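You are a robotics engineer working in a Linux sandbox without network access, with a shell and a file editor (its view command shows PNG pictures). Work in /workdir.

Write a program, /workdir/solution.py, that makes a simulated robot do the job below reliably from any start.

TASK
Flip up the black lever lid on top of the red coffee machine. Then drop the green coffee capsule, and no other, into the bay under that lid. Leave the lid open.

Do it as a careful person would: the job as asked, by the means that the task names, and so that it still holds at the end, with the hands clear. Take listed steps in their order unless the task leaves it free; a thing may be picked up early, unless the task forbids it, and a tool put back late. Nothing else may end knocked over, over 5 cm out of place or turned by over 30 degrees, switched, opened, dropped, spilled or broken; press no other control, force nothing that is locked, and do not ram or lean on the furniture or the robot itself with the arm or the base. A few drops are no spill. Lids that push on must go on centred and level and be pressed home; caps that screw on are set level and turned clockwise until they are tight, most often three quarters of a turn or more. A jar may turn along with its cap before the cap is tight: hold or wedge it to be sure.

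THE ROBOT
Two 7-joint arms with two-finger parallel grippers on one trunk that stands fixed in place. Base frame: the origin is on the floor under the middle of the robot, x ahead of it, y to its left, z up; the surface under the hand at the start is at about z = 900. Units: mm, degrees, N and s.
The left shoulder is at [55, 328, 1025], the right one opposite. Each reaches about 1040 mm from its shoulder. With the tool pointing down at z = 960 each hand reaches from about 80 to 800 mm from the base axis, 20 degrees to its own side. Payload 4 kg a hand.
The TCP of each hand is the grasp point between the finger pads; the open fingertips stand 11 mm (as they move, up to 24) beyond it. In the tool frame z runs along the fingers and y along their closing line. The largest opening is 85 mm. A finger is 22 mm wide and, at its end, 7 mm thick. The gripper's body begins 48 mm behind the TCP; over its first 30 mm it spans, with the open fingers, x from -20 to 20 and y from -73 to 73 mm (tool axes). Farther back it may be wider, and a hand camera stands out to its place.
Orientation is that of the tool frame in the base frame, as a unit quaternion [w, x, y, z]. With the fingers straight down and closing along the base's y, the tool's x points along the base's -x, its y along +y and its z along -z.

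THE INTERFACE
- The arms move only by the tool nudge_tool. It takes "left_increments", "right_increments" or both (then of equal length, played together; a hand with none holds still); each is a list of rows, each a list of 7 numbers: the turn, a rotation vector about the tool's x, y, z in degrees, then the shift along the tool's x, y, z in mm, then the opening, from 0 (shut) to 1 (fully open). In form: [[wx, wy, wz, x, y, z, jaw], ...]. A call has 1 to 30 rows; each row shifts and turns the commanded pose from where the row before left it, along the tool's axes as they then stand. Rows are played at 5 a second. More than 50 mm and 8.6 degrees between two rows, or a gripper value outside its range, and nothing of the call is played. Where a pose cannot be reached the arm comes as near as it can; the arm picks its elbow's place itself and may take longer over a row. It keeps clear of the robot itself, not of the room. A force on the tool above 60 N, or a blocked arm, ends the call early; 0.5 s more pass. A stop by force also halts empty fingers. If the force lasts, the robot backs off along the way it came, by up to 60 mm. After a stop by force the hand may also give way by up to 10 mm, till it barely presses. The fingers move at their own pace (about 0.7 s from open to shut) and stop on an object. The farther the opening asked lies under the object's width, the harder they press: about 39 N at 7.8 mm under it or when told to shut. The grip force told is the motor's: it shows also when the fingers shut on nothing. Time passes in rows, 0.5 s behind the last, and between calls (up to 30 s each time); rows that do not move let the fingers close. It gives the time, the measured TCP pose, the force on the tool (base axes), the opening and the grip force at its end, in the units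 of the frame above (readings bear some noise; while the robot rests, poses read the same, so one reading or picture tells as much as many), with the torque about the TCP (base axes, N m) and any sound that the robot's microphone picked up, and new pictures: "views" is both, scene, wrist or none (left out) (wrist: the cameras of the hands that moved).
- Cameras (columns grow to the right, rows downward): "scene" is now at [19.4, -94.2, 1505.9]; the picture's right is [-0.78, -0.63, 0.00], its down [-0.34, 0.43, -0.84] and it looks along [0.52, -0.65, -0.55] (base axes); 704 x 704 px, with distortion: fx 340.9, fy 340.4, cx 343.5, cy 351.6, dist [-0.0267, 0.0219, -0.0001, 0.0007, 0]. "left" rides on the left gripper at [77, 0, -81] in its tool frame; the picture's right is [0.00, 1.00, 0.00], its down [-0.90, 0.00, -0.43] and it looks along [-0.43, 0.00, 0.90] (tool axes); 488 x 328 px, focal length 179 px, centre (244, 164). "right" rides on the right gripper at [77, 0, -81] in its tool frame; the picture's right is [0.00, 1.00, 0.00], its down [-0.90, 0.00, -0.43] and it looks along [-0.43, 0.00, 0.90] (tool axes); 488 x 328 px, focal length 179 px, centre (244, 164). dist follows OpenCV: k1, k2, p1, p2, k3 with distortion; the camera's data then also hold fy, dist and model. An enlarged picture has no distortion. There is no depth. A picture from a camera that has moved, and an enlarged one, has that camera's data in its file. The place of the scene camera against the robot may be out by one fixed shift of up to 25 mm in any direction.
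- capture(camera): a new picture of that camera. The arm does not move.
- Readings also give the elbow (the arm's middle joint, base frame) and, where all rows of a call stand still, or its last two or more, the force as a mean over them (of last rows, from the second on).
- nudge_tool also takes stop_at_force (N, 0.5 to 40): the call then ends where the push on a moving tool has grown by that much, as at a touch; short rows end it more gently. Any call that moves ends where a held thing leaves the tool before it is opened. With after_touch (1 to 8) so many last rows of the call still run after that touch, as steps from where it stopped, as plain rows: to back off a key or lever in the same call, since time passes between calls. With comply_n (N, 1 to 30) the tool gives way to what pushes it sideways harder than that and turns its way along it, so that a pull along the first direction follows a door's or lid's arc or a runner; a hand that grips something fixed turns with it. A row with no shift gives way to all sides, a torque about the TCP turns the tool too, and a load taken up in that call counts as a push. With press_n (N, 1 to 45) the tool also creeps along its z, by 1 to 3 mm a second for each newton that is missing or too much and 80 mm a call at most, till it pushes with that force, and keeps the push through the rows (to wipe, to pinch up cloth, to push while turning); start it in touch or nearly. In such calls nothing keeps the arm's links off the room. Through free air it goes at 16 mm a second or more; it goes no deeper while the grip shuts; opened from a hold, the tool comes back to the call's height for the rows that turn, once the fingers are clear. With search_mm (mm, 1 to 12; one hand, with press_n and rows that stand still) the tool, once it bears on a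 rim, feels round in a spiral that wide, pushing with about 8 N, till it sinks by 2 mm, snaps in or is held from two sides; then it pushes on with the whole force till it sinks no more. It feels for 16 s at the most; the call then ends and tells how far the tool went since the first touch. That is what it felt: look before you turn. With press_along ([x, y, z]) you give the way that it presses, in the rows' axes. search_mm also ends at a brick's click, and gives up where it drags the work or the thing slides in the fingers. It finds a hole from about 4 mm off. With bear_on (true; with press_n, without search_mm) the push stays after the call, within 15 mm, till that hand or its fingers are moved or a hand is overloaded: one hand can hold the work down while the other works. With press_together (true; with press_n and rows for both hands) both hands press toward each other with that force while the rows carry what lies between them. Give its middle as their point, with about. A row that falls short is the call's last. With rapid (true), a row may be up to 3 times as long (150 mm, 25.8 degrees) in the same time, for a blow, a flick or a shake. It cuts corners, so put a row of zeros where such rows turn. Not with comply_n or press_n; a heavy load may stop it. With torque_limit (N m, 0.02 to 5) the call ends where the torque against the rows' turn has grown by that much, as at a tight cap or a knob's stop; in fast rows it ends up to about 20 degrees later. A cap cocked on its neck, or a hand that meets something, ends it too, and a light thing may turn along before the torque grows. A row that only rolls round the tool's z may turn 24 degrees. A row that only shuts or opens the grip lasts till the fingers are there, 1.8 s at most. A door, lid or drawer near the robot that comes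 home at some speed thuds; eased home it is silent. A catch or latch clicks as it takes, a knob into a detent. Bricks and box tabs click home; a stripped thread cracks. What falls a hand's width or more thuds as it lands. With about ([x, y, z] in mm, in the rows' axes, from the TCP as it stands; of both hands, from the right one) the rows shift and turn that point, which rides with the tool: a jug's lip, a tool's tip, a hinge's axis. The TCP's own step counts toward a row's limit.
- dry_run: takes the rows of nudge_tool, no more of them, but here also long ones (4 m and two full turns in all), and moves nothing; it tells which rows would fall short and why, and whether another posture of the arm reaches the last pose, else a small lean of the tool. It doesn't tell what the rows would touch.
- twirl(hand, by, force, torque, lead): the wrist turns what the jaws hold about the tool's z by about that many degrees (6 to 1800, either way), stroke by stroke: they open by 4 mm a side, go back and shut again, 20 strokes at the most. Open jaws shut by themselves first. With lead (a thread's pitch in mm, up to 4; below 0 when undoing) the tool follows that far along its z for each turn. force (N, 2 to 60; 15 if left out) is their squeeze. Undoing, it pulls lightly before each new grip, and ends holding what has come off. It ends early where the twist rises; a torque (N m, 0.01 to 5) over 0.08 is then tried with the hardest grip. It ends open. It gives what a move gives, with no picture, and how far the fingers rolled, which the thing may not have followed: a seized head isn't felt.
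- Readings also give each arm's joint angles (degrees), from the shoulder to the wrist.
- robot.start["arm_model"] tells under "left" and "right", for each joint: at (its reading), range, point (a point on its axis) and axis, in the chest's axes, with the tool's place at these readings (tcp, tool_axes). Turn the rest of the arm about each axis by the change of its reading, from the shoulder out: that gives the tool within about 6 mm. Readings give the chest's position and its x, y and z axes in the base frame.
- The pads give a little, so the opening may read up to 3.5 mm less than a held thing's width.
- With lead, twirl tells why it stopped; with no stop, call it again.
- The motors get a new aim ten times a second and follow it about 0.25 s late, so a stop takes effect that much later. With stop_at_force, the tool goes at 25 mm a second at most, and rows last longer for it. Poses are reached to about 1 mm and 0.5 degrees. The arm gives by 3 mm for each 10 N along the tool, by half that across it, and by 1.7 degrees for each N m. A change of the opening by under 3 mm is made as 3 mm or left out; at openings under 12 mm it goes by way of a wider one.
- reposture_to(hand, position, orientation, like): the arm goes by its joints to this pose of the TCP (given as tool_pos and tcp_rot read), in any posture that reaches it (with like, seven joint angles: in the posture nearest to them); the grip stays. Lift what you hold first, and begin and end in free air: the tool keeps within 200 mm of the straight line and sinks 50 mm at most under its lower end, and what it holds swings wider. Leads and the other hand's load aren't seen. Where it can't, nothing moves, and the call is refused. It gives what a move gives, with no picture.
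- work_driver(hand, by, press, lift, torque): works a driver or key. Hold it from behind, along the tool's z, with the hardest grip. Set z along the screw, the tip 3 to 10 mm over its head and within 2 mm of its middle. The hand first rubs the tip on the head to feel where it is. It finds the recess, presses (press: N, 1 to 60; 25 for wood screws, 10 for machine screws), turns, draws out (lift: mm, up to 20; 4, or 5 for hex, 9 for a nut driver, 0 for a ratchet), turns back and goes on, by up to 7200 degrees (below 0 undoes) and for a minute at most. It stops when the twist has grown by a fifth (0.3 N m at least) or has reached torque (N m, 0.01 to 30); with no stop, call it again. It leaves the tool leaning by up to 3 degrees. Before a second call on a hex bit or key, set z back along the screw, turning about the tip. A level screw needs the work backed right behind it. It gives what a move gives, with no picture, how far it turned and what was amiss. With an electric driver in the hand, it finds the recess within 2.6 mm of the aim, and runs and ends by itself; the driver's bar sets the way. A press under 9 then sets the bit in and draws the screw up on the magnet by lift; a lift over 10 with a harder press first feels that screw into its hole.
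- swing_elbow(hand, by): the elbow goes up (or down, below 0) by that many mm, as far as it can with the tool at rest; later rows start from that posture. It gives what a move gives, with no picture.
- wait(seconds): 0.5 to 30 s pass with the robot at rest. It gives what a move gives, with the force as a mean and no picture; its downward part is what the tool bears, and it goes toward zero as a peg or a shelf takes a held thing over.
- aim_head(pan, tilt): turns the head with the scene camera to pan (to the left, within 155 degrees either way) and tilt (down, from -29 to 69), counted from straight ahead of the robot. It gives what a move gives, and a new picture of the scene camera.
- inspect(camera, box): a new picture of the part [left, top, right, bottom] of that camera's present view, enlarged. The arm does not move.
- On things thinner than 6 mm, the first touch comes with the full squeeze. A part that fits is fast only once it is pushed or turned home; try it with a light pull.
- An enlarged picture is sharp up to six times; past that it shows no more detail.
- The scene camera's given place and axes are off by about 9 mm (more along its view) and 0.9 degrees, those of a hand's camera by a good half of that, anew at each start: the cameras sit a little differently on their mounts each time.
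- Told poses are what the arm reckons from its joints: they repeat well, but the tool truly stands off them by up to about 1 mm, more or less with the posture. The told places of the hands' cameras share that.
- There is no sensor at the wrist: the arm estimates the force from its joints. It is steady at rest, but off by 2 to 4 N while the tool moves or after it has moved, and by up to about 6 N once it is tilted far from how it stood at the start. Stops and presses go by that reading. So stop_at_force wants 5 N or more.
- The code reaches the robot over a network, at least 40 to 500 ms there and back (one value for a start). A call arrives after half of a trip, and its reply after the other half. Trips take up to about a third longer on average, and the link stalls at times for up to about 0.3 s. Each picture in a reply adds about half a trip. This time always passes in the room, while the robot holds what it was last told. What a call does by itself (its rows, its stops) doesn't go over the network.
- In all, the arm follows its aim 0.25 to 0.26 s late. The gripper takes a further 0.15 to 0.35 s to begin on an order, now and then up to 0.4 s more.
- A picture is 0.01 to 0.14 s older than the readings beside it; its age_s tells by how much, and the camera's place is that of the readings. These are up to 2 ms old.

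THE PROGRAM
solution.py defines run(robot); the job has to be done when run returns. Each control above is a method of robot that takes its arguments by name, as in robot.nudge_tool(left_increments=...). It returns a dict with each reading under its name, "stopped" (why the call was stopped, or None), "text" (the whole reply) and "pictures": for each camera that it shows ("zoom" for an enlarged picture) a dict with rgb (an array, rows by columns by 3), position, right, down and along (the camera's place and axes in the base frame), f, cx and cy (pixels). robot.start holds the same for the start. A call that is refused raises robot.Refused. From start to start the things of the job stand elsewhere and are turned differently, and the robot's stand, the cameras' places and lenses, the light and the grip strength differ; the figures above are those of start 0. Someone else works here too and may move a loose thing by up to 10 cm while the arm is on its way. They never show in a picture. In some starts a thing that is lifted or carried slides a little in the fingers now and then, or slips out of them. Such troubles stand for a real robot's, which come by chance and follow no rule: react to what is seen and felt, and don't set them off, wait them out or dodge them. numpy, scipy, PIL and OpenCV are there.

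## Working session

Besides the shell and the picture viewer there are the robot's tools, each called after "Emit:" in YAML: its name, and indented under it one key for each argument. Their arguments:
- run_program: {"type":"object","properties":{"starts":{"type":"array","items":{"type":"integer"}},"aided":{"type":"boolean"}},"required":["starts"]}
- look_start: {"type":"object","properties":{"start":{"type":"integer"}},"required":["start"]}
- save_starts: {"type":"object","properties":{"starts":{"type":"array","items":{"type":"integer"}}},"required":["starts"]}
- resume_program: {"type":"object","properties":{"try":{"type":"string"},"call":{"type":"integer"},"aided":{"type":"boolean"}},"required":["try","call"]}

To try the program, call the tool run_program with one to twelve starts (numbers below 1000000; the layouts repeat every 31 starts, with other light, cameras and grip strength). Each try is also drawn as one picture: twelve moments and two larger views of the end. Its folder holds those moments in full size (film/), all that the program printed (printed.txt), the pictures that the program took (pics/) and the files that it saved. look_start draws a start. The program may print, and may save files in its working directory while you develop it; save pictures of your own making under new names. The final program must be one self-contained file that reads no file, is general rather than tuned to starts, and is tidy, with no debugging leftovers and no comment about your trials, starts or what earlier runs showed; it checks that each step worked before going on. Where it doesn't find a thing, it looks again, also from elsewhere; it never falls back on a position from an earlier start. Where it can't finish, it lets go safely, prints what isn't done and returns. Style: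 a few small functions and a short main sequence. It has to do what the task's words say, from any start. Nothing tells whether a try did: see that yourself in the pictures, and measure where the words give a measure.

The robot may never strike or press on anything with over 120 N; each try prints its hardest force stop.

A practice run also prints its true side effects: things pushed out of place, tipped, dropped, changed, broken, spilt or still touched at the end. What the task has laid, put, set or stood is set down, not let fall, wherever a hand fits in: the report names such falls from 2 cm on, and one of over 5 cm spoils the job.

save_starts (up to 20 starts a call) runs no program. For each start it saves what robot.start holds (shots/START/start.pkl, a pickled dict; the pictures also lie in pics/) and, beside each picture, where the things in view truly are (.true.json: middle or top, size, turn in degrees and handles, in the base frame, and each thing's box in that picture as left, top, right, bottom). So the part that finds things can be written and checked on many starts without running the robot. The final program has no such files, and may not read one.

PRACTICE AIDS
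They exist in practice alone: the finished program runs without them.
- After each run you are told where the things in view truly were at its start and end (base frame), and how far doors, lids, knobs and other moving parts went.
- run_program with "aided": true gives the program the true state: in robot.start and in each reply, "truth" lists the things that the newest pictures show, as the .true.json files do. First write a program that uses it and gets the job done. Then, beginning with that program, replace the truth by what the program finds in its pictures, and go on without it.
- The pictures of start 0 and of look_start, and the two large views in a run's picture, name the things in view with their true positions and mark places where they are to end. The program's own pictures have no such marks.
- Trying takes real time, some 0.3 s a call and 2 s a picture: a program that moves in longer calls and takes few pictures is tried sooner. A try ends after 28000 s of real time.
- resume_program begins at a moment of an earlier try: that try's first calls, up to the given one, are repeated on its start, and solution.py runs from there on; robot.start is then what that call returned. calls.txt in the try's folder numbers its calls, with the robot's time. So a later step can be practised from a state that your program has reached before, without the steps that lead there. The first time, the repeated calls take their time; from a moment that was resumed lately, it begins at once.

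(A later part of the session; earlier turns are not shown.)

```bash
cd /workdir && cat -n solution.py
```

```text
     1	"""Flip up the coffee machine's lid and drop the green capsule into the bay under it.
     2	
     3	Units are mm and degrees. The machine's own frame lies on the counter under the lid's
     4	handle bar: x to the right as seen from the front, y into the machine, z up.
     5	"""
     6	import itertools
     7	from typing import NamedTuple
     8	
     9	import cv2
    10	import numpy as np
    11	from scipy.ndimage import map_coordinates
    12	from scipy.optimize import least_squares, minimize
    13	from scipy.spatial.transform import Rotation
    14	
    15	UP = np.array([0.0, 0.0, 1.0])
    16	COUNTER = 900.0
    17	HINGE = np.array([0.0, 113.0, 241.0])
    18	HEAD_TOP = 238.0
    19	BAY = np.array([0.0, 67.0, 208.0])
    20	LID_OPEN, LID_STOP = 85.0, 95.0
    21	PRY_GAP, PICK_GAP, FULL_GAP = 45.0, 58.0, 85.0
    22	LOW_CORNER = np.array([-11.0, 0.0, 23.5])
    23	PICK_TILT, DROP_TILT = 50.0, 62.0
    24	HELD_RIM = np.array([-25.5, 0.0, 26.5])
    25	NEAR_PLACE = (10, -65, 320)
    26	FAR_PLACES = ((30, -210, 350), (130, -190, 350), (-60, -240, 370))
    27	TRIES = 4
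    28	
    29	
    30	class Trouble(Exception):
    31	    """The job cannot go on."""
    32	
    33	
    34	class Slipped(Exception):
    35	    """The capsule is not in the fingers."""
    36	
    37	
    38	# ---------------------------------------------------------------- shapes
    39	
    40	def turn(axes, angles):
    41	    return Rotation.from_euler(axes, angles, degrees=True).as_matrix()
    42	
    43	
    44	def tool_axes(heading, tilt, roll=0.0):
    45	    """Fingers raised by tilt from straight down toward the heading, camera on top."""
    46	    return turn("ZYZ", [heading, 180 - tilt, 180 + roll])
    47	
    48	
    49	def bearing(way):
    50	    return np.degrees(np.arctan2(way[1], way[0]))
    51	
    52	
    53	def level(axes):
    54	    """The level direction in which the fingers point."""
    55	    return turn("z", bearing(axes[:, 2]))[:, 0]
    56	
    57	
    58	def fingertip(gap):
    59	    """How far the fingertips stand beyond the TCP at this opening."""
    60	    return np.sqrt(57 ** 2 - (gap / 2 - 6.5) ** 2) - 33.8
    61	
    62	
    63	def block(xs, ys, zs, radius=0.0):
    64	    """Points whose hull is a box with rounded edges."""
    65	    low, high = np.array([xs, ys, zs], float).T
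    66	    ways = np.array(list(itertools.product(range(3), repeat=3))[1:] if radius else [UP])
    67	    corner = abs(high - low) / 2 + radius * (ways / np.linalg.norm(ways, axis=1)[:, None] - 1)
    68	    return np.vstack([(low + high) / 2 + corner * s for s in itertools.product((-1, 1), repeat=3)])
    69	
    70	
    71	def disc(x, y, radius, zs):
    72	    angles = np.linspace(0, 2 * np.pi, 24, endpoint=False)
    73	    return np.array([[x + radius * np.cos(a), y + radius * np.sin(a), z] for a in angles for z in zs])
    74	
    75	
    76	AROUND, BLACK, RED, BRIGHT, UNKNOWN = range(5)
    77	COLOURS = np.array([[150, 140, 120], [40, 40, 40], [180, 25, 25], [220, 220, 220], [0, 0, 0]], float)
    78	BODY = [  # convex parts, those behind first
    79	    (UNKNOWN, disc(0, 262, 46, (0, 215))),                # water tank
    80	    (RED, block((-61, 61), (78, 224), (0, 207), 17)),     # housing
    81	    (BRIGHT, disc(41, 194, 8.7, (207, 211.5))),           # keys
    82	    (BRIGHT, disc(41, 156, 8.7, (207, 211.5))),
    83	    (BRIGHT, disc(-41, 156, 8.7, (207, 211.5))),
    84	    (BLACK, block((-21, 21), (110, 203), (205, 236), 2)),  # spine
    85	    (BLACK, block((-43, 43), (77, 78), (10, 197))),       # front panel
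    86	    (BLACK, block((-49, 49), (-31, 78), (0, 19), 4)),     # drip tray
    87	    (BLACK, block((-50, 50), (9, 123), (198, 237.3), 9)),  # head
    88	    (BLACK, block((-50, 50), (9, 87), (150, 237.3), 9)),
    89	    (BLACK, block((-21, 21), (8.5, 78), (151, 236))),
    90	]
    91	LID = [
    92	    (BLACK, block((-19.3, 19.3), (10, 115), (238, 244.5), 2)),
    93	    (BRIGHT, block((-29.7, 29.7), (-6, 16.6), (238, 247), 2.2)),  # handle bar
    94	]
    95	CAPSULE = np.vstack([disc(0, 0, 16, (0,)), disc(0, 0, 10, (26,))])
    96	
    97	
    98	class Machine(NamedTuple):
    99	    x: float
   100	    y: float
   101	    z: float
   102	    heading: float
   103	    lid: float
   104	
   105	    def at(self, points):
   106	        return np.asarray(points) @ turn("z", self.heading - 90).T + self[:3]
   107	
   108	    def local(self, points):
   109	        return (np.asarray(points) - self[:3]) @ turn("z", self.heading - 90)
   110	
   111	    def parts(self):
   112	        lid = [(kind, (points - HINGE) @ turn("x", self.lid) + HINGE) for kind, points in LID]
   113	        axes = turn("z", self.heading - 90)
   114	        return [(kind, points @ axes.T + self[:3]) for kind, points in BODY + lid]
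   115	
   116	
   117	def hand_parts(gap):
   118	    """The finger pads, and rough covers for the links, in the tool frame."""
   119	    tip, inner, parts = fingertip(gap), gap / 2, []
   120	    profile = [(-10, tip - 37), (10, tip - 37)] + [(10 * u, tip - 1.4 * u * u) for u in np.linspace(-1, 1, 7)]
   121	    for s in (-1, 1):
   122	        parts += [
   123	            (UNKNOWN, block((-9, 9), (s * (inner + 6), s * (inner + 19)), (tip - 60, tip - 5))),
   124	            (BLACK, np.array([[x, s * y, z] for y in (inner, inner + 7.5) for x, z in profile])),
   125	            (UNKNOWN, block((-20, 20), (s * (inner - 8), s * (inner + 22)), (-70, tip - 36))),
   126	            (UNKNOWN, block((-20, 20), (s * inner, s * (inner + 50)), (-70, tip - 48))),
   127	        ]
   128	    return parts
   129	
   130	
   131	# ---------------------------------------------------------------- pictures
   132	
   133	class View:
   134	    """A picture with its camera, and the parts of the hand that show in it."""
   135	
   136	    def __init__(self, picture, hand=(), mount=(0.0,) * 6):
   137	        self.picture, self.hand = picture, list(hand)
   138	        self.rgb = cv2.GaussianBlur(picture["rgb"].astype(np.float32), (0, 0), 0.8)
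   139	        self.lens = np.array([[picture["f"], 0, picture["cx"] - 0.5],
   140	                              [0, picture.get("fy", picture["f"]), picture["cy"] - 0.5], [0, 0, 1]])
   141	        self.dist = np.array(picture.get("dist", [0] * 5), float)
   142	        self.set_mount(mount)
   143	
   144	    def set_mount(self, mount):
   145	        """Correct the told camera pose by a shift and a turn in the camera's axes."""
   146	        told = np.column_stack([self.picture[key] for key in ("right", "down", "along")])
   147	        self.position = self.picture["position"] + told @ mount[:3]
   148	        self.axes = told @ turn("xyz", mount[3:])
   149	
   150	    def project(self, points):
   151	        local = (np.atleast_2d(points) - self.position) @ self.axes
   152	        flat = local[:, :2] / np.maximum(local[:, 2:], 1.0)
   153	        r2 = np.minimum((flat ** 2).sum(1, keepdims=True), 3)
   154	        return flat * (1 + self.dist[0] * r2 + self.dist[1] * r2 ** 2) * self.lens.diagonal()[:2] + self.lens[:2, 2]
   155	
   156	    def ray(self, pixel):
   157	        """The line of sight through a pixel, per mm of depth."""
   158	        flat = cv2.undistortPoints(np.array([[pixel]], float), self.lens, self.dist)[0, 0]
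   159	        return self.axes @ [*flat, 1]
   160	
   161	    def on_level(self, pixel, height):
   162	        ray = self.ray(pixel)
   163	        return self.position + ray * (height - self.position[2]) / min(ray[2], -1e-3)
   164	
   165	    def redness(self):
   166	        return np.clip((self.rgb[..., 0] / (self.rgb.sum(2) + 10) - 0.46) / 0.12, 0, 1)
   167	
   168	    def green_patches(self):
   169	        return patches(self.rgb[..., 1] > 1.15 * self.rgb[..., ::2].max(2) + 3)
   170	
   171	    def paint(self, parts):
   172	        """Number the pixels by the part that covers them; give each part's hull too."""
   173	        labels, hulls = np.zeros(self.rgb.shape[:2], np.uint8), []
   174	        for number, (_, points) in enumerate(parts, 1):
   175	            pixels = self.project(points).clip(-4000, 4000)
   176	            hull = cv2.convexHull(pixels.astype(np.float32), returnPoints=False)[:, 0]
   177	            cv2.fillConvexPoly(labels, np.round(pixels[hull] * 16).astype(np.int32), number, shift=4)
   178	            hulls.append(hull)
   179	        return labels, hulls
   180	
   181	
   182	def sample(image, pixels, order=1):
   183	    return map_coordinates(image, [pixels[..., 1], pixels[..., 0]], order=order, mode="nearest")
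   184	
   185	
   186	def patches(mask):
   187	    """The convex hull of each patch of the mask, the largest first."""
   188	    joined = cv2.morphologyEx(mask.astype(np.uint8), cv2.MORPH_CLOSE, np.ones((5, 5)))
   189	    contours = cv2.findContours(joined, cv2.RETR_EXTERNAL, cv2.CHAIN_APPROX_SIMPLE)[0]
   190	    corners = list(itertools.product((-0.5, 0.5), repeat=2))
   191	    hulls = [cv2.convexHull(np.float32(contour + corners).reshape(-1, 2)) for contour in contours]
   192	    return sorted((hull for hull in hulls if cv2.contourArea(hull) > 20), key=cv2.contourArea, reverse=True)
   193	
   194	
   195	def middle(hull):
   196	    moments = cv2.moments(hull)
   197	    return np.array([moments["m10"], moments["m01"]]) / moments["m00"]
   198	
   199	
   200	# ---------------------------------------------------------------- seeing the machine
   201	
   202	def match_colours(view, guesses):
   203	    """The machine's rough pose, and how well its red and black areas agree (2 at most)."""
   204	    red, dark = view.redness(), -np.log(view.rgb[..., 0] + 10)
   205	
   206	    def agreement(machine):
   207	        parts = machine.parts() + [(UNKNOWN, points) for _, points in view.hand]
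   208	        kinds = np.array([AROUND] + [kind for kind, _ in parts], np.uint8)[view.paint(parts)[0]]
   209	        is_red, is_black = kinds == RED, kinds == BLACK
   210	        if min(is_red.sum(), is_black.sum()) < 30:
   211	            return -2.0
   212	        size = int(np.sqrt(is_red.sum() + is_black.sum()) / 3) | 1
   213	        zone = (cv2.dilate((is_red | is_black).view(np.uint8), np.ones((size, size))) > 0) & (kinds < BRIGHT)
   214	        return sum(np.cov(image[zone], wanted[zone])[0, 1] / (image[zone].std() + 0.02) / wanted[zone].std()
   215	                   for image, wanted in ((red, is_red), (dark, is_black)))
   216	
   217	    def improve(guess):
   218	        def moved(d):
   219	            return guess._replace(x=guess.x + d[0], y=guess.y + d[1], heading=guess.heading + d[2])
   220	        options = {"initial_simplex": np.vstack([np.zeros(3), np.diag([25, 25, 12])]), "xatol": 1, "fatol": 0.005}
   221	        best = minimize(lambda d: -agreement(moved(d)), np.zeros(3), method="Nelder-Mead", options=options)
   222	        return -best.fun, moved(best.x)
   223	
   224	    return max(map(improve, sorted(guesses, key=agreement)[-4:]), default=(-2.0, None))
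   225	
   226	
   227	def spot_machine(view):
   228	    """Search a whole picture, trying the machine behind each red patch."""
   229	    guesses = []
   230	    for hull, height in itertools.product(patches(view.redness() > 0.5)[:6], (60, 130, 200)):
   231	        red = view.on_level(middle(hull), COUNTER + height)
   232	        if np.linalg.norm(red - view.position) < 1600:
   233	            for skew in range(-75, 76, 15):
   234	                front = Machine(*red[:2], COUNTER, bearing(red - view.position) + skew, 0.0)
   235	                guesses.append(Machine(*front.at([50 * np.sign(skew), -150, 0]), *front[3:]))
   236	    score, machine = match_colours(view, guesses)
   237	    return machine if score > 1.1 else None
   238	
   239	
   240	class Outline:
   241	    """Points along the colour edges that the parts should show in a view."""
   242	
   243	    def __init__(self, view, parts):
   244	        labels, hulls = view.paint(parts)
   245	        kinds = np.array([AROUND] + [kind for kind, _ in parts])
   246	        points = np.vstack([points for _, points in parts])
   247	        firsts = np.cumsum([0] + [len(points) for _, points in parts])
   248	        start = np.concatenate([hull + first for hull, first in zip(hulls, firsts)])
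   249	        end = np.concatenate([np.roll(hull, -1) + first for hull, first in zip(hulls, firsts)])
   250	        sides = (view.project(points[end]) - view.project(points[start])).clip(-2000, 2000)
   251	        lengths = np.linalg.norm(sides, axis=1) + 1e-9
   252	        steps = np.arange(0, lengths.sum() - 1e-6, 2.5)
   253	        side = np.searchsorted(np.cumsum(lengths), steps, "right")
   254	        share = ((np.cumsum(lengths)[side] - steps) / lengths[side])[:, None]
   255	        number = np.searchsorted(firsts, start[side], "right")
   256	        pixels = view.project(points[start[side]] * share + points[end[side]] * (1 - share))
   257	        normals = sides[side, ::-1] * [1, -1] / lengths[side, None]
   258	        inside, outside = sample(labels, pixels - 2 * normals, 0), sample(labels, pixels + 3 * normals, 0)
   259	        shown = ((inside == number) & (outside < number) & (kinds[inside] != kinds[outside])
   260	                 & (np.maximum(kinds[inside], kinds[outside]) != UNKNOWN)
   261	                 & (pixels > 4).all(1) & (pixels < np.array(labels.shape[::-1]) - 5).all(1))
   262	        step = (COLOURS[kinds[outside]] - COLOURS[kinds[inside]])[shown]
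   263	        self.view, self.step = view, step / np.linalg.norm(step, axis=1, keepdims=True)
   264	        self.start, self.end, self.share = start[side][shown], end[side][shown], share[shown]
   265	        self.part, self.pixels, self.normals = number[shown] - 1, pixels[shown], normals[shown]
   266	
   267	    def edges(self, reach):
   268	        """How far along its normal the picture's edge lies from each point, and its strength."""
   269	        offsets = np.arange(-reach - 1, reach + 1.1, 0.5)
   270	        across = self.pixels[:, None] + offsets[:, None] * self.normals[:, None]
   271	        profile = sum(sample(self.view.rgb[..., c], across) * self.step[:, c, None] for c in range(3))
   272	        slope = profile[:, 2:] - profile[:, :-2]
   273	        best = np.argmax(slope[:, 1:-1] * np.exp(-0.3 * (offsets[2:-2] / reach) ** 2), axis=1)
   274	        before, peak, after = (slope[np.arange(len(best)), best + i] for i in range(3))
   275	        shift = 0.25 * ((before - after) / np.minimum(before - 2 * peak + after, -1e-6)).clip(-3, 3)
   276	        return offsets[best + 2] + shift, peak
   277	
   278	    def support(self, parts, within):
   279	        """The share of these parts' points that lie on an edge of the picture."""
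   280	        offset, strength = self.edges(within + 2)
   281	        chosen = np.isin(self.part, parts)
   282	        return np.sum(chosen & (abs(offset) < within) & (strength > 3)) / (chosen.sum() + 10)
< truncated lines 284-385 >
....mount, self.play = np.zeros(6), 5.0
   385	
   386	    position = property(lambda self: self.read("tool_pos"))
   387	    axes = property(lambda self: Rotation.from_quat(np.roll(self.read("tcp_rot"), -1)).as_matrix())
   388	    opening = property(lambda self: float(self.read("opening")))
   389	
   390	    def read(self, name):
   391	        return np.array(self.readings[f"{self.side}_{name}"], float)
   392	
   393	    def view(self):
   394	        self.readings.update(self.robot.capture(camera=self.side))
   395	        hand = [(kind, points @ self.axes.T + self.position) for kind, points in hand_parts(self.opening)]
   396	        return View(self.readings["pictures"][self.side], hand, self.mount)
   397	
   398	    def forward(self, joints):
   399	        """The TCP, the tool's axes and the elbow at these joint angles."""
   400	        turns = Rotation.from_rotvec(self.model["axis"] * np.radians(joints - self.model["at"])[:, None])
   401	        shift, axes, points = self.chest, np.eye(3), []
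   402	        for point, rotation in zip(self.model["point"], turns.as_matrix()):
   403	            points.append(shift + axes @ point)
   404	            axes = axes @ rotation
   405	            shift = points[-1] - axes @ point
   406	        return shift + axes @ self.model["tcp"], axes @ self.model["tool_axes"].T, points[3]
   407	
   408	    def posture(self, position, axes):
   409	        """Cost and joint angles of a posture with a high elbow, free joints and a short way to it."""
   410	        now, (low, high) = self.read("joint angles"), self.model["range"].T
   411	
   412	        def faults(joints):
   413	            tcp, tool, elbow = self.forward(joints)
   414	            return np.concatenate([
   415	                tcp - position, 300 * Rotation.from_matrix(tool @ axes.T).as_rotvec(),
   416	                [(self.shoulder[2] + 430 - elbow[2]) / 80],
   417	                3 * ((2 * joints - low - high) / (high - low)) ** 5, (joints - now) / 90,
   418	                joints[[2, 4]] / 70])
   419	
   420	        seeds = [now] + [[base, 10, 0, 90, 0, wrist, 0] for base in range(-120, 121, 60) for wrist in (-40, 40)]
   421	        fits = [least_squares(faults, np.clip(seed, low + 2, high - 2), bounds=(low + 1, high - 1), max_nfev=80)
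   422	                for seed in seeds]
   423	        best = min(fits, key=lambda fit: fit.cost)
   424	        return best.cost, best.x
   425	
   426	    def note(self, reply):
   427	        """Take in a move's reply; True if the move ran to its end."""
   428	        self.readings.update(reply)
   429	        if reply["stopped"]:
   430	            print("STOP", reply["stopped"], self.opening, reply["time_s"])
   431	        if self.gap == 0 and self.opening < 20:
   432	            raise Slipped("the fingers are empty")
   433	        return not reply["stopped"]
   434	
   435	    def go(self, position, axes):
   436	        """Go through free air in short hops, each in a chosen posture."""
   437	        start, first, last = self.position, self.read("joint angles"), self.posture(position, axes)[1]
   438	        hops = int(abs(last - first).max() // 45) + 1
   439	        for share in np.arange(1, hops + 1) / hops:
   440	            joints = first + share * (last - first)
   441	            orientation = Rotation.from_matrix(axes if share == 1 else self.forward(joints)[1]).as_quat()
   442	            try:
   443	                reply = self.robot.reposture_to(hand=self.side, position=(start + share * (position - start)).tolist(),
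   444	                                                orientation=np.roll(orientation, 1).tolist(), like=joints.tolist())
   445	            except self.robot.Refused as why:
   446	                print("REFUSED", why)
   447	                continue
   448	            if not self.note(reply):
   449	                raise Trouble(f"the arm was stopped: {reply['stopped']}")
   450	        if self.read("elbow")[2] < 1270 or abs(last - self.read("joint angles")).max() > 25: print("go", hops, last.round(), self.read("joint angles").round(), self.read("elbow").round(), (self.position - position).round(1), self.readings["time_s"])
   451	        if np.linalg.norm(self.position - position) > 5 or np.trace(self.axes.T @ axes) < 2.99:
   452	            self.slide([position], axes)
   453	        if np.linalg.norm(self.position - position) > 10:
   454	            raise Trouble("the hand does not get to its place")
   455	
   456	    def slide(self, path, axes=None, step=20, **options):
   457	        """Move the TCP along straight lines, turning it to these axes; True if nothing stopped it."""
   458	        position, tool, rows = self.position, self.axes, []
   459	        for target in path:
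   460	            spin = Rotation.from_matrix(np.eye(3) if axes is None else tool.T @ axes).as_rotvec(degrees=True)
   461	            count = int(max(np.linalg.norm(target - position) / step, np.linalg.norm(spin) / 3)) + 1
   462	            for _ in range(count):
   463	                rows.append([*spin / count, *(target - position) @ tool / count, self.gap / FULL_GAP])
   464	                tool = tool @ Rotation.from_rotvec(spin / count, degrees=True).as_matrix()
   465	            position = target
   466	        return all(self.play_rows(rows[i:i + 30], **options) for i in range(0, len(rows), 30))
   467	
   468	    def play_rows(self, rows, **options):
   469	        return self.note(self.robot.nudge_tool(**{f"{self.side}_increments": np.array(rows).tolist()}, **options))
   470	
   471	    def grip(self, gap):
   472	        self.gap = gap
   473	        self.play_rows([[0] * 6 + [gap / FULL_GAP]] * 5)
   474	
   475	
   476	# ---------------------------------------------------------------- looking for things
   477	
   478	def scene_view(robot):
   479	    return View(robot.capture(camera="scene")["pictures"]["scene"])
   480	
   481	
   482	def look_around(arm, toward, tilt):
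   483	    """Views of both cameras, with the hand raised over one part of the counter after another."""
   484	    for swing in (0, -40, 40, -80, 80):
   485	        heading = toward + swing
   486	        arm.slide([arm.position + max(0, COUNTER + 330 - arm.position[2]) * UP])
   487	        lookout = arm.shoulder + turn("z", heading) @ [330, 0, COUNTER + 340 - arm.shoulder[2]]
   488	        arm.go(lookout, tool_axes(heading, tilt))
   489	        yield arm.view()
   490	        yield View(arm.robot.aim_head(pan=float(np.clip(heading, -150, 150)), tilt=35)["pictures"]["scene"])
   491	
   492	
   493	def find_machine(robot, arms):
   494	    pan = robot.start["head pan, tilt"][0]
   495	    arm = arms["left" if pan > 0 else "right"]
   496	    for view in itertools.chain([scene_view(robot)], look_around(arm, pan, 60)):
   497	        machine = spot_machine(view)
   498	        if machine:
   499	            return machine
   500	    raise Trouble("the coffee machine is nowhere to be seen")
   501	
   502	
   503	def find_capsule(arm, machine):
   504	    """The foot of the green capsule on the counter."""
   505	    first = (look() for look in (arm.view, lambda: scene_view(arm.robot)))
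   506	    for view in itertools.chain(first, look_around(arm, bearing(machine.at(BAY) - arm.shoulder), 40)):
   507	        feet = [foot for foot in capsules(view, machine.z) if np.linalg.norm(foot - arm.shoulder) < 900]
   508	        if feet:
   509	            return min(feet, key=lambda foot: np.linalg.norm(foot - machine[:3]))
   510	    raise Trouble("the green capsule is nowhere within reach")
   511	
   512	
   513	def slant(arm, machine):
   514	    """The angle from the machine's axis to the way from the shoulder to its bay."""
   515	    return np.clip(bearing(BAY - machine.local(arm.shoulder)) - 90, -40, 40)
   516	
   517	
   518	def stand_before(arm, machine, place):
   519	    arm.go(machine.at(place), tool_axes(machine.heading + slant(arm, machine) / 2, 55))
   520	
   521	
   522	def survey(arm, machine, sure=True):
   523	    """Measure the machine from close by; while its place is not sure, from farther off first."""
   524	    further = iter(FAR_PLACES)
   525	    for _ in range(2 * len(FAR_PLACES)):
   526	        place = NEAR_PLACE if sure else next(further, None)
   527	        if place is None:
   528	            break
   529	        stand_before(arm, machine, place)
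   530	        seen = measure_machine(arm, machine)
   531	        if seen and sure:
   532	            return seen
   533	        machine, sure = seen or spot_machine(scene_view(arm.robot)) or machine, seen is not None
   534	    raise Trouble("the coffee machine cannot be made out")
   535	
   536	
   537	# ---------------------------------------------------------------- the job
   538	
   539	def lever_lid(arm, machine, twist):
   540	    """Put one finger under the handle bar and the other over the head, twist the hand to
   541	    break the catch without tipping the light machine, and lead the lid up along its arc."""
   542	    entry, twisted = (tool_axes(machine.heading + 35, 80, roll) for roll in (-39, twist - 39))
   543	    corner = np.array([11, -PRY_GAP / 2, fingertip(PRY_GAP)])
   544	
   545	    def under_bar(angle, axes):
   546	        radius = np.interp(angle, (10, 30, 95), (111.5, 106, 100))
   547	        return machine.at(HINGE + np.array([-1, -radius, 0]) @ turn("x", angle)) - axes @ corner
   548	
   549	    start, ahead = under_bar(machine.lid - 4.5, entry), level(entry)
   550	    arm.grip(PRY_GAP)
   551	    arm.go(start - 100 * ahead + 50 * UP, entry)
   552	    arm.go(start - 45 * ahead, entry)
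   553	    if stands_there(arm.view(), machine):
   554	        arm.slide([start], entry, step=10, stop_at_force=8)
   555	        print("in", (arm.position - start).round(1))
   556	        if np.linalg.norm(arm.position - start) < 6:
   557	            start = arm.position
   558	            arm.slide([start], twisted)
   559	            print("pried", (arm.position - start).round(1), arm.opening, arm.read("ft_force"), arm.read("ft_torque"))
   560	            arc = [under_bar(angle, twisted) for angle in np.linspace(min(machine.lid + 10, 93), 93, 8)]
   561	            if not arm.slide(arc, twisted, step=12, stop_at_force=9) and arm.position[2] < start[2] + 20:
   562	                arm.slide([start], entry)
   563	    arm.slide([arm.position - 110 * ahead])
   564	    arm.grip(FULL_GAP)
   565	
   566	
   567	def open_lid(arm, machine):
   568	    for attempt in range(TRIES):
   569	        if machine.lid >= LID_OPEN:
   570	            break
   571	        lever_lid(arm, machine, twist=27 + 4 * attempt)
   572	        machine = survey(arm, machine)
   573	    if machine.lid < LID_OPEN:
   574	        raise Trouble("the lid does not come up")
   575	    return machine
   576	
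   577	
   578	def grasp_position(foot, axes):
   579	    return foot - axes @ HELD_RIM
   580	
   581	
   582	def pick_capsule(arm, machine, foot):
   583	    """Come down on the capsule, looking at each stage; False if it is no longer where it was."""
   584	    def cost(skew):
   585	        axes = tool_axes(machine.heading + skew, PICK_TILT)
   586	        wrist = np.linalg.norm(grasp_position(foot, axes) - 330 * axes[:, 2] - arm.shoulder)
   587	        return abs(skew) + 5 * max(0, 300 - wrist, wrist - 690)
   588	
   589	    axes = tool_axes(machine.heading + min(range(-90, 91, 10), key=cost), PICK_TILT)
   590	    arm.grip(PICK_GAP)
   591	    for rise, back, within in ((190, 30, 45), (55, 30, 8), (0, 0, 5)):
   592	        position = grasp_position(foot, axes) + rise * UP - back * level(axes)
   593	        if rise:
   594	            arm.go(position, axes)
   595	        foot = capsule_near(arm.view(), foot, within) if rise or arm.slide([position], axes, stop_at_force=10) else None
   596	        if foot is None:
   597	            print("moved at", rise)
   598	            arm.slide([arm.position + (190 - rise) * UP])
   599	            return False
   600	    arm.grip(0)
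   601	    held_capsule(arm)
   602	    arm.slide([arm.position + 170 * UP], step=15)
   603	    return True
   604	
   605	
   606	def drop_capsule(arm, machine):
   607	    """Lower the held capsule into the bay's mouth and let go; gives the machine as last seen."""
   608	    for _ in range(TRIES):
   609	        axes = tool_axes(machine.heading + slant(arm, machine), DROP_TILT)
   610	
   611	        def over_bay(rim, rise):
   612	            position = machine.at(BAY) - axes @ rim
   613	            return np.array([*position[:2], machine.z + HEAD_TOP + 3 + rise - (axes @ LOW_CORNER)[2]])
   614	
   615	        arm.go(over_bay(HELD_RIM, 55) - 110 * level(axes), axes)
   616	        if stands_there(arm.view(), machine):
   617	            arm.go(over_bay(held_capsule(arm), 30), axes)
   618	            target = over_bay(held_capsule(arm), 0)
   619	            arm.slide([target + 22 * UP, target], axes, step=8, stop_at_force=8)
   620	            print("down", (arm.position - target).round(1))
   621	            if np.linalg.norm(arm.position - target) < 5:
   622	                arm.grip(46)
   623	                arm.slide([arm.position + 40 * UP])
   624	                return machine
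   625	            arm.slide([arm.position + 50 * UP])
   626	        machine = survey(arm, machine)
   627	    raise Trouble("the capsule does not go into the bay")
   628	
   629	
   630	def in_bay(arm, machine):
   631	    view = arm.view()
   632	    seat = machine.at(BAY + 11 * UP)
   633	    return any(np.linalg.norm(view.on_level(middle(hull), seat[2]) - seat) < 14 for hull in view.green_patches())
   634	
   635	
   636	def load_capsule(arm, machine):
   637	    for _ in range(2 * TRIES):
   638	        try:
   639	            if not pick_capsule(arm, machine, find_capsule(arm, machine)):
   640	                continue
   641	            machine = drop_capsule(arm, machine)
   642	        except Slipped as why:
   643	            print(f"Trying again: {why}.")
   644	            arm.grip(PICK_GAP)
   645	            arm.slide([arm.position + max(0, COUNTER + 220 - arm.position[2]) * UP])
   646	        arm.grip(FULL_GAP)
   647	        machine = survey(arm, machine)
   648	        if in_bay(arm, machine):
   649	            return machine
   650	    raise Trouble("the capsule could not be brought to the bay")
   651	
   652	
   653	def run(robot):
   654	    arms = {side: Arm(robot, side) for side in ("left", "right")}
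   655	    machine = find_machine(robot, arms)
   656	    arm = min(arms.values(), key=lambda arm: np.linalg.norm(arm.shoulder - machine[:3]))
   657	    arm.slide([arm.position + max(0, COUNTER + 330 - arm.position[2]) * UP])
   658	    machine = open_lid(arm, survey(arm, machine, sure=False))
   659	    machine = load_capsule(arm, machine)
   660	    machine = open_lid(arm, machine)
   661	    stand_before(arm, machine, FAR_PLACES[0])
   662	    print("Done", np.round(machine, 1))
```

```bash
cd /workdir && sed -n 282,386p solution.py
```

```text
        return np.sum(chosen & (abs(offset) < within) & (strength > 3)) / (chosen.sum() + 10)

    def shifts(self, parts):
        """How far each point goes along its normal if the parts stand like this."""
        points = np.vstack([points for _, points in parts])
        pixels = self.view.project(points[self.start] * self.share + points[self.end] * (1 - self.share))
        return ((pixels - self.pixels) * self.normals).sum(1)


def fit_edges(view, machine, mount, play, reaches):
    """Fit the machine's pose and the camera's mount to the edges of machine and fingers."""
    state = np.array([*machine, *mount])
    expected = np.array([machine.x, machine.y, COUNTER, machine.heading, machine.lid, *mount])
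    spread = np.array([50, 50, 1.5, 10, 5] + [play] * 3 + [play / 8] * 3)

    def parts_at(values):
        view.set_mount(values[5:])
        return Machine(*values[:5]).parts() + view.hand

    for reach in reaches:
        outline = Outline(view, parts_at(state))
        offset, strength = outline.edges(reach)

        def misfit(values, scale=reach / 2.5):
            misses = (outline.shifts(parts_at(values)) - offset)[strength > 3]
            return np.concatenate([scale * np.arctan(misses / scale), (values - expected) / spread])

        state = least_squares(misfit, state, x_scale=spread, ftol=1e-3).x
    quality = Outline(view, parts_at(state)).support(range(len(BODY)), 1.2)
    return quality, Machine(*state[:5]), state[5:]


def lid_angle(view, machine):
    def support(angle):
        outline = Outline(view, machine._replace(lid=angle).parts() + view.hand)
        return outline.support(len(BODY) + np.arange(len(LID)), 1.5)
    return max(np.arange(0, LID_STOP + 1, 2.5), key=support)


def measure_machine(arm, machine):
    """The machine as the hand's camera shows it near where it was, or None."""
    view = arm.view()
    nearby = [machine._replace(x=machine.x + dx, y=machine.y + dy, heading=machine.heading + skew)
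              for dx, dy, skew in itertools.product(range(-100, 101, 40), range(-100, 101, 40), (-15, 0, 15))]
    for search in (False, True):
        view.set_mount(arm.mount)
        guess = match_colours(view, nearby)[1] if search else machine
        _, guess, mount = fit_edges(view, guess, arm.mount, arm.play, (12, 8, 5))
        guess = guess._replace(lid=lid_angle(view, guess))
        quality, guess, mount = fit_edges(view, guess, mount, arm.play, (4, 3, 2))
        if quality > 0.6:
            arm.mount, arm.play = mount, 1.5
            return guess
    return None


def stands_there(view, machine):
    return Outline(view, machine.parts() + view.hand).support(range(len(BODY)), 2.5) > 0.55


# ---------------------------------------------------------------- seeing the capsule

def capsules(view, floor):
    """Where green things of a capsule's size and shape would stand on a floor this high."""
    for hull in view.green_patches():
        foot = view.on_level(middle(hull), floor + 10) - 10 * UP
        if np.linalg.norm(foot - view.position) > 1600:
            continue
        for _ in range(2):
            shape = cv2.convexHull(view.project(CAPSULE + foot).astype(np.float32))
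            foot = foot + view.on_level(middle(hull), floor) - view.on_level(middle(shape), floor)
        shared = cv2.intersectConvexConvex(hull, shape)[0]
        if shared > 0.5 * (cv2.contourArea(hull) + cv2.contourArea(shape) - shared):
            yield foot


def capsule_near(view, place, within):
    feet = [foot for foot in capsules(view, place[2]) if np.linalg.norm(foot - place) < within]
    return min(feet, key=lambda foot: np.linalg.norm(foot - place), default=None)


def held_capsule(arm):
    """The middle of the held capsule's rim in the tool frame; raises Slipped if none is held."""
    view = arm.view()
    expected = arm.position + arm.axes @ HELD_RIM
    depth = (expected - view.position) @ view.axes[:, 2]
    for hull in view.green_patches()[:1]:
        rim = view.position + depth * view.ray(middle(hull))
        if arm.opening > 20 and np.linalg.norm(rim - expected) < 25:
            return (rim - arm.position) @ arm.axes
    raise Slipped("the capsule is not between the fingers")


# ---------------------------------------------------------------- the arm

class Arm:
    def __init__(self, robot, side):
        self.robot, self.side, self.readings = robot, side, dict(robot.start)
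        self.model = {key: np.array(value, float) for key, value in robot.start["arm_model"][side].items()}
        self.chest = np.array(robot.start["chest position"], float)
        self.shoulder = self.chest + self.model["point"][1]
        self.gap = FULL_GAP
        self.mount, self.play = np.zeros(6), 5.0

    position = property(lambda self: self.read("tool_pos"))
```

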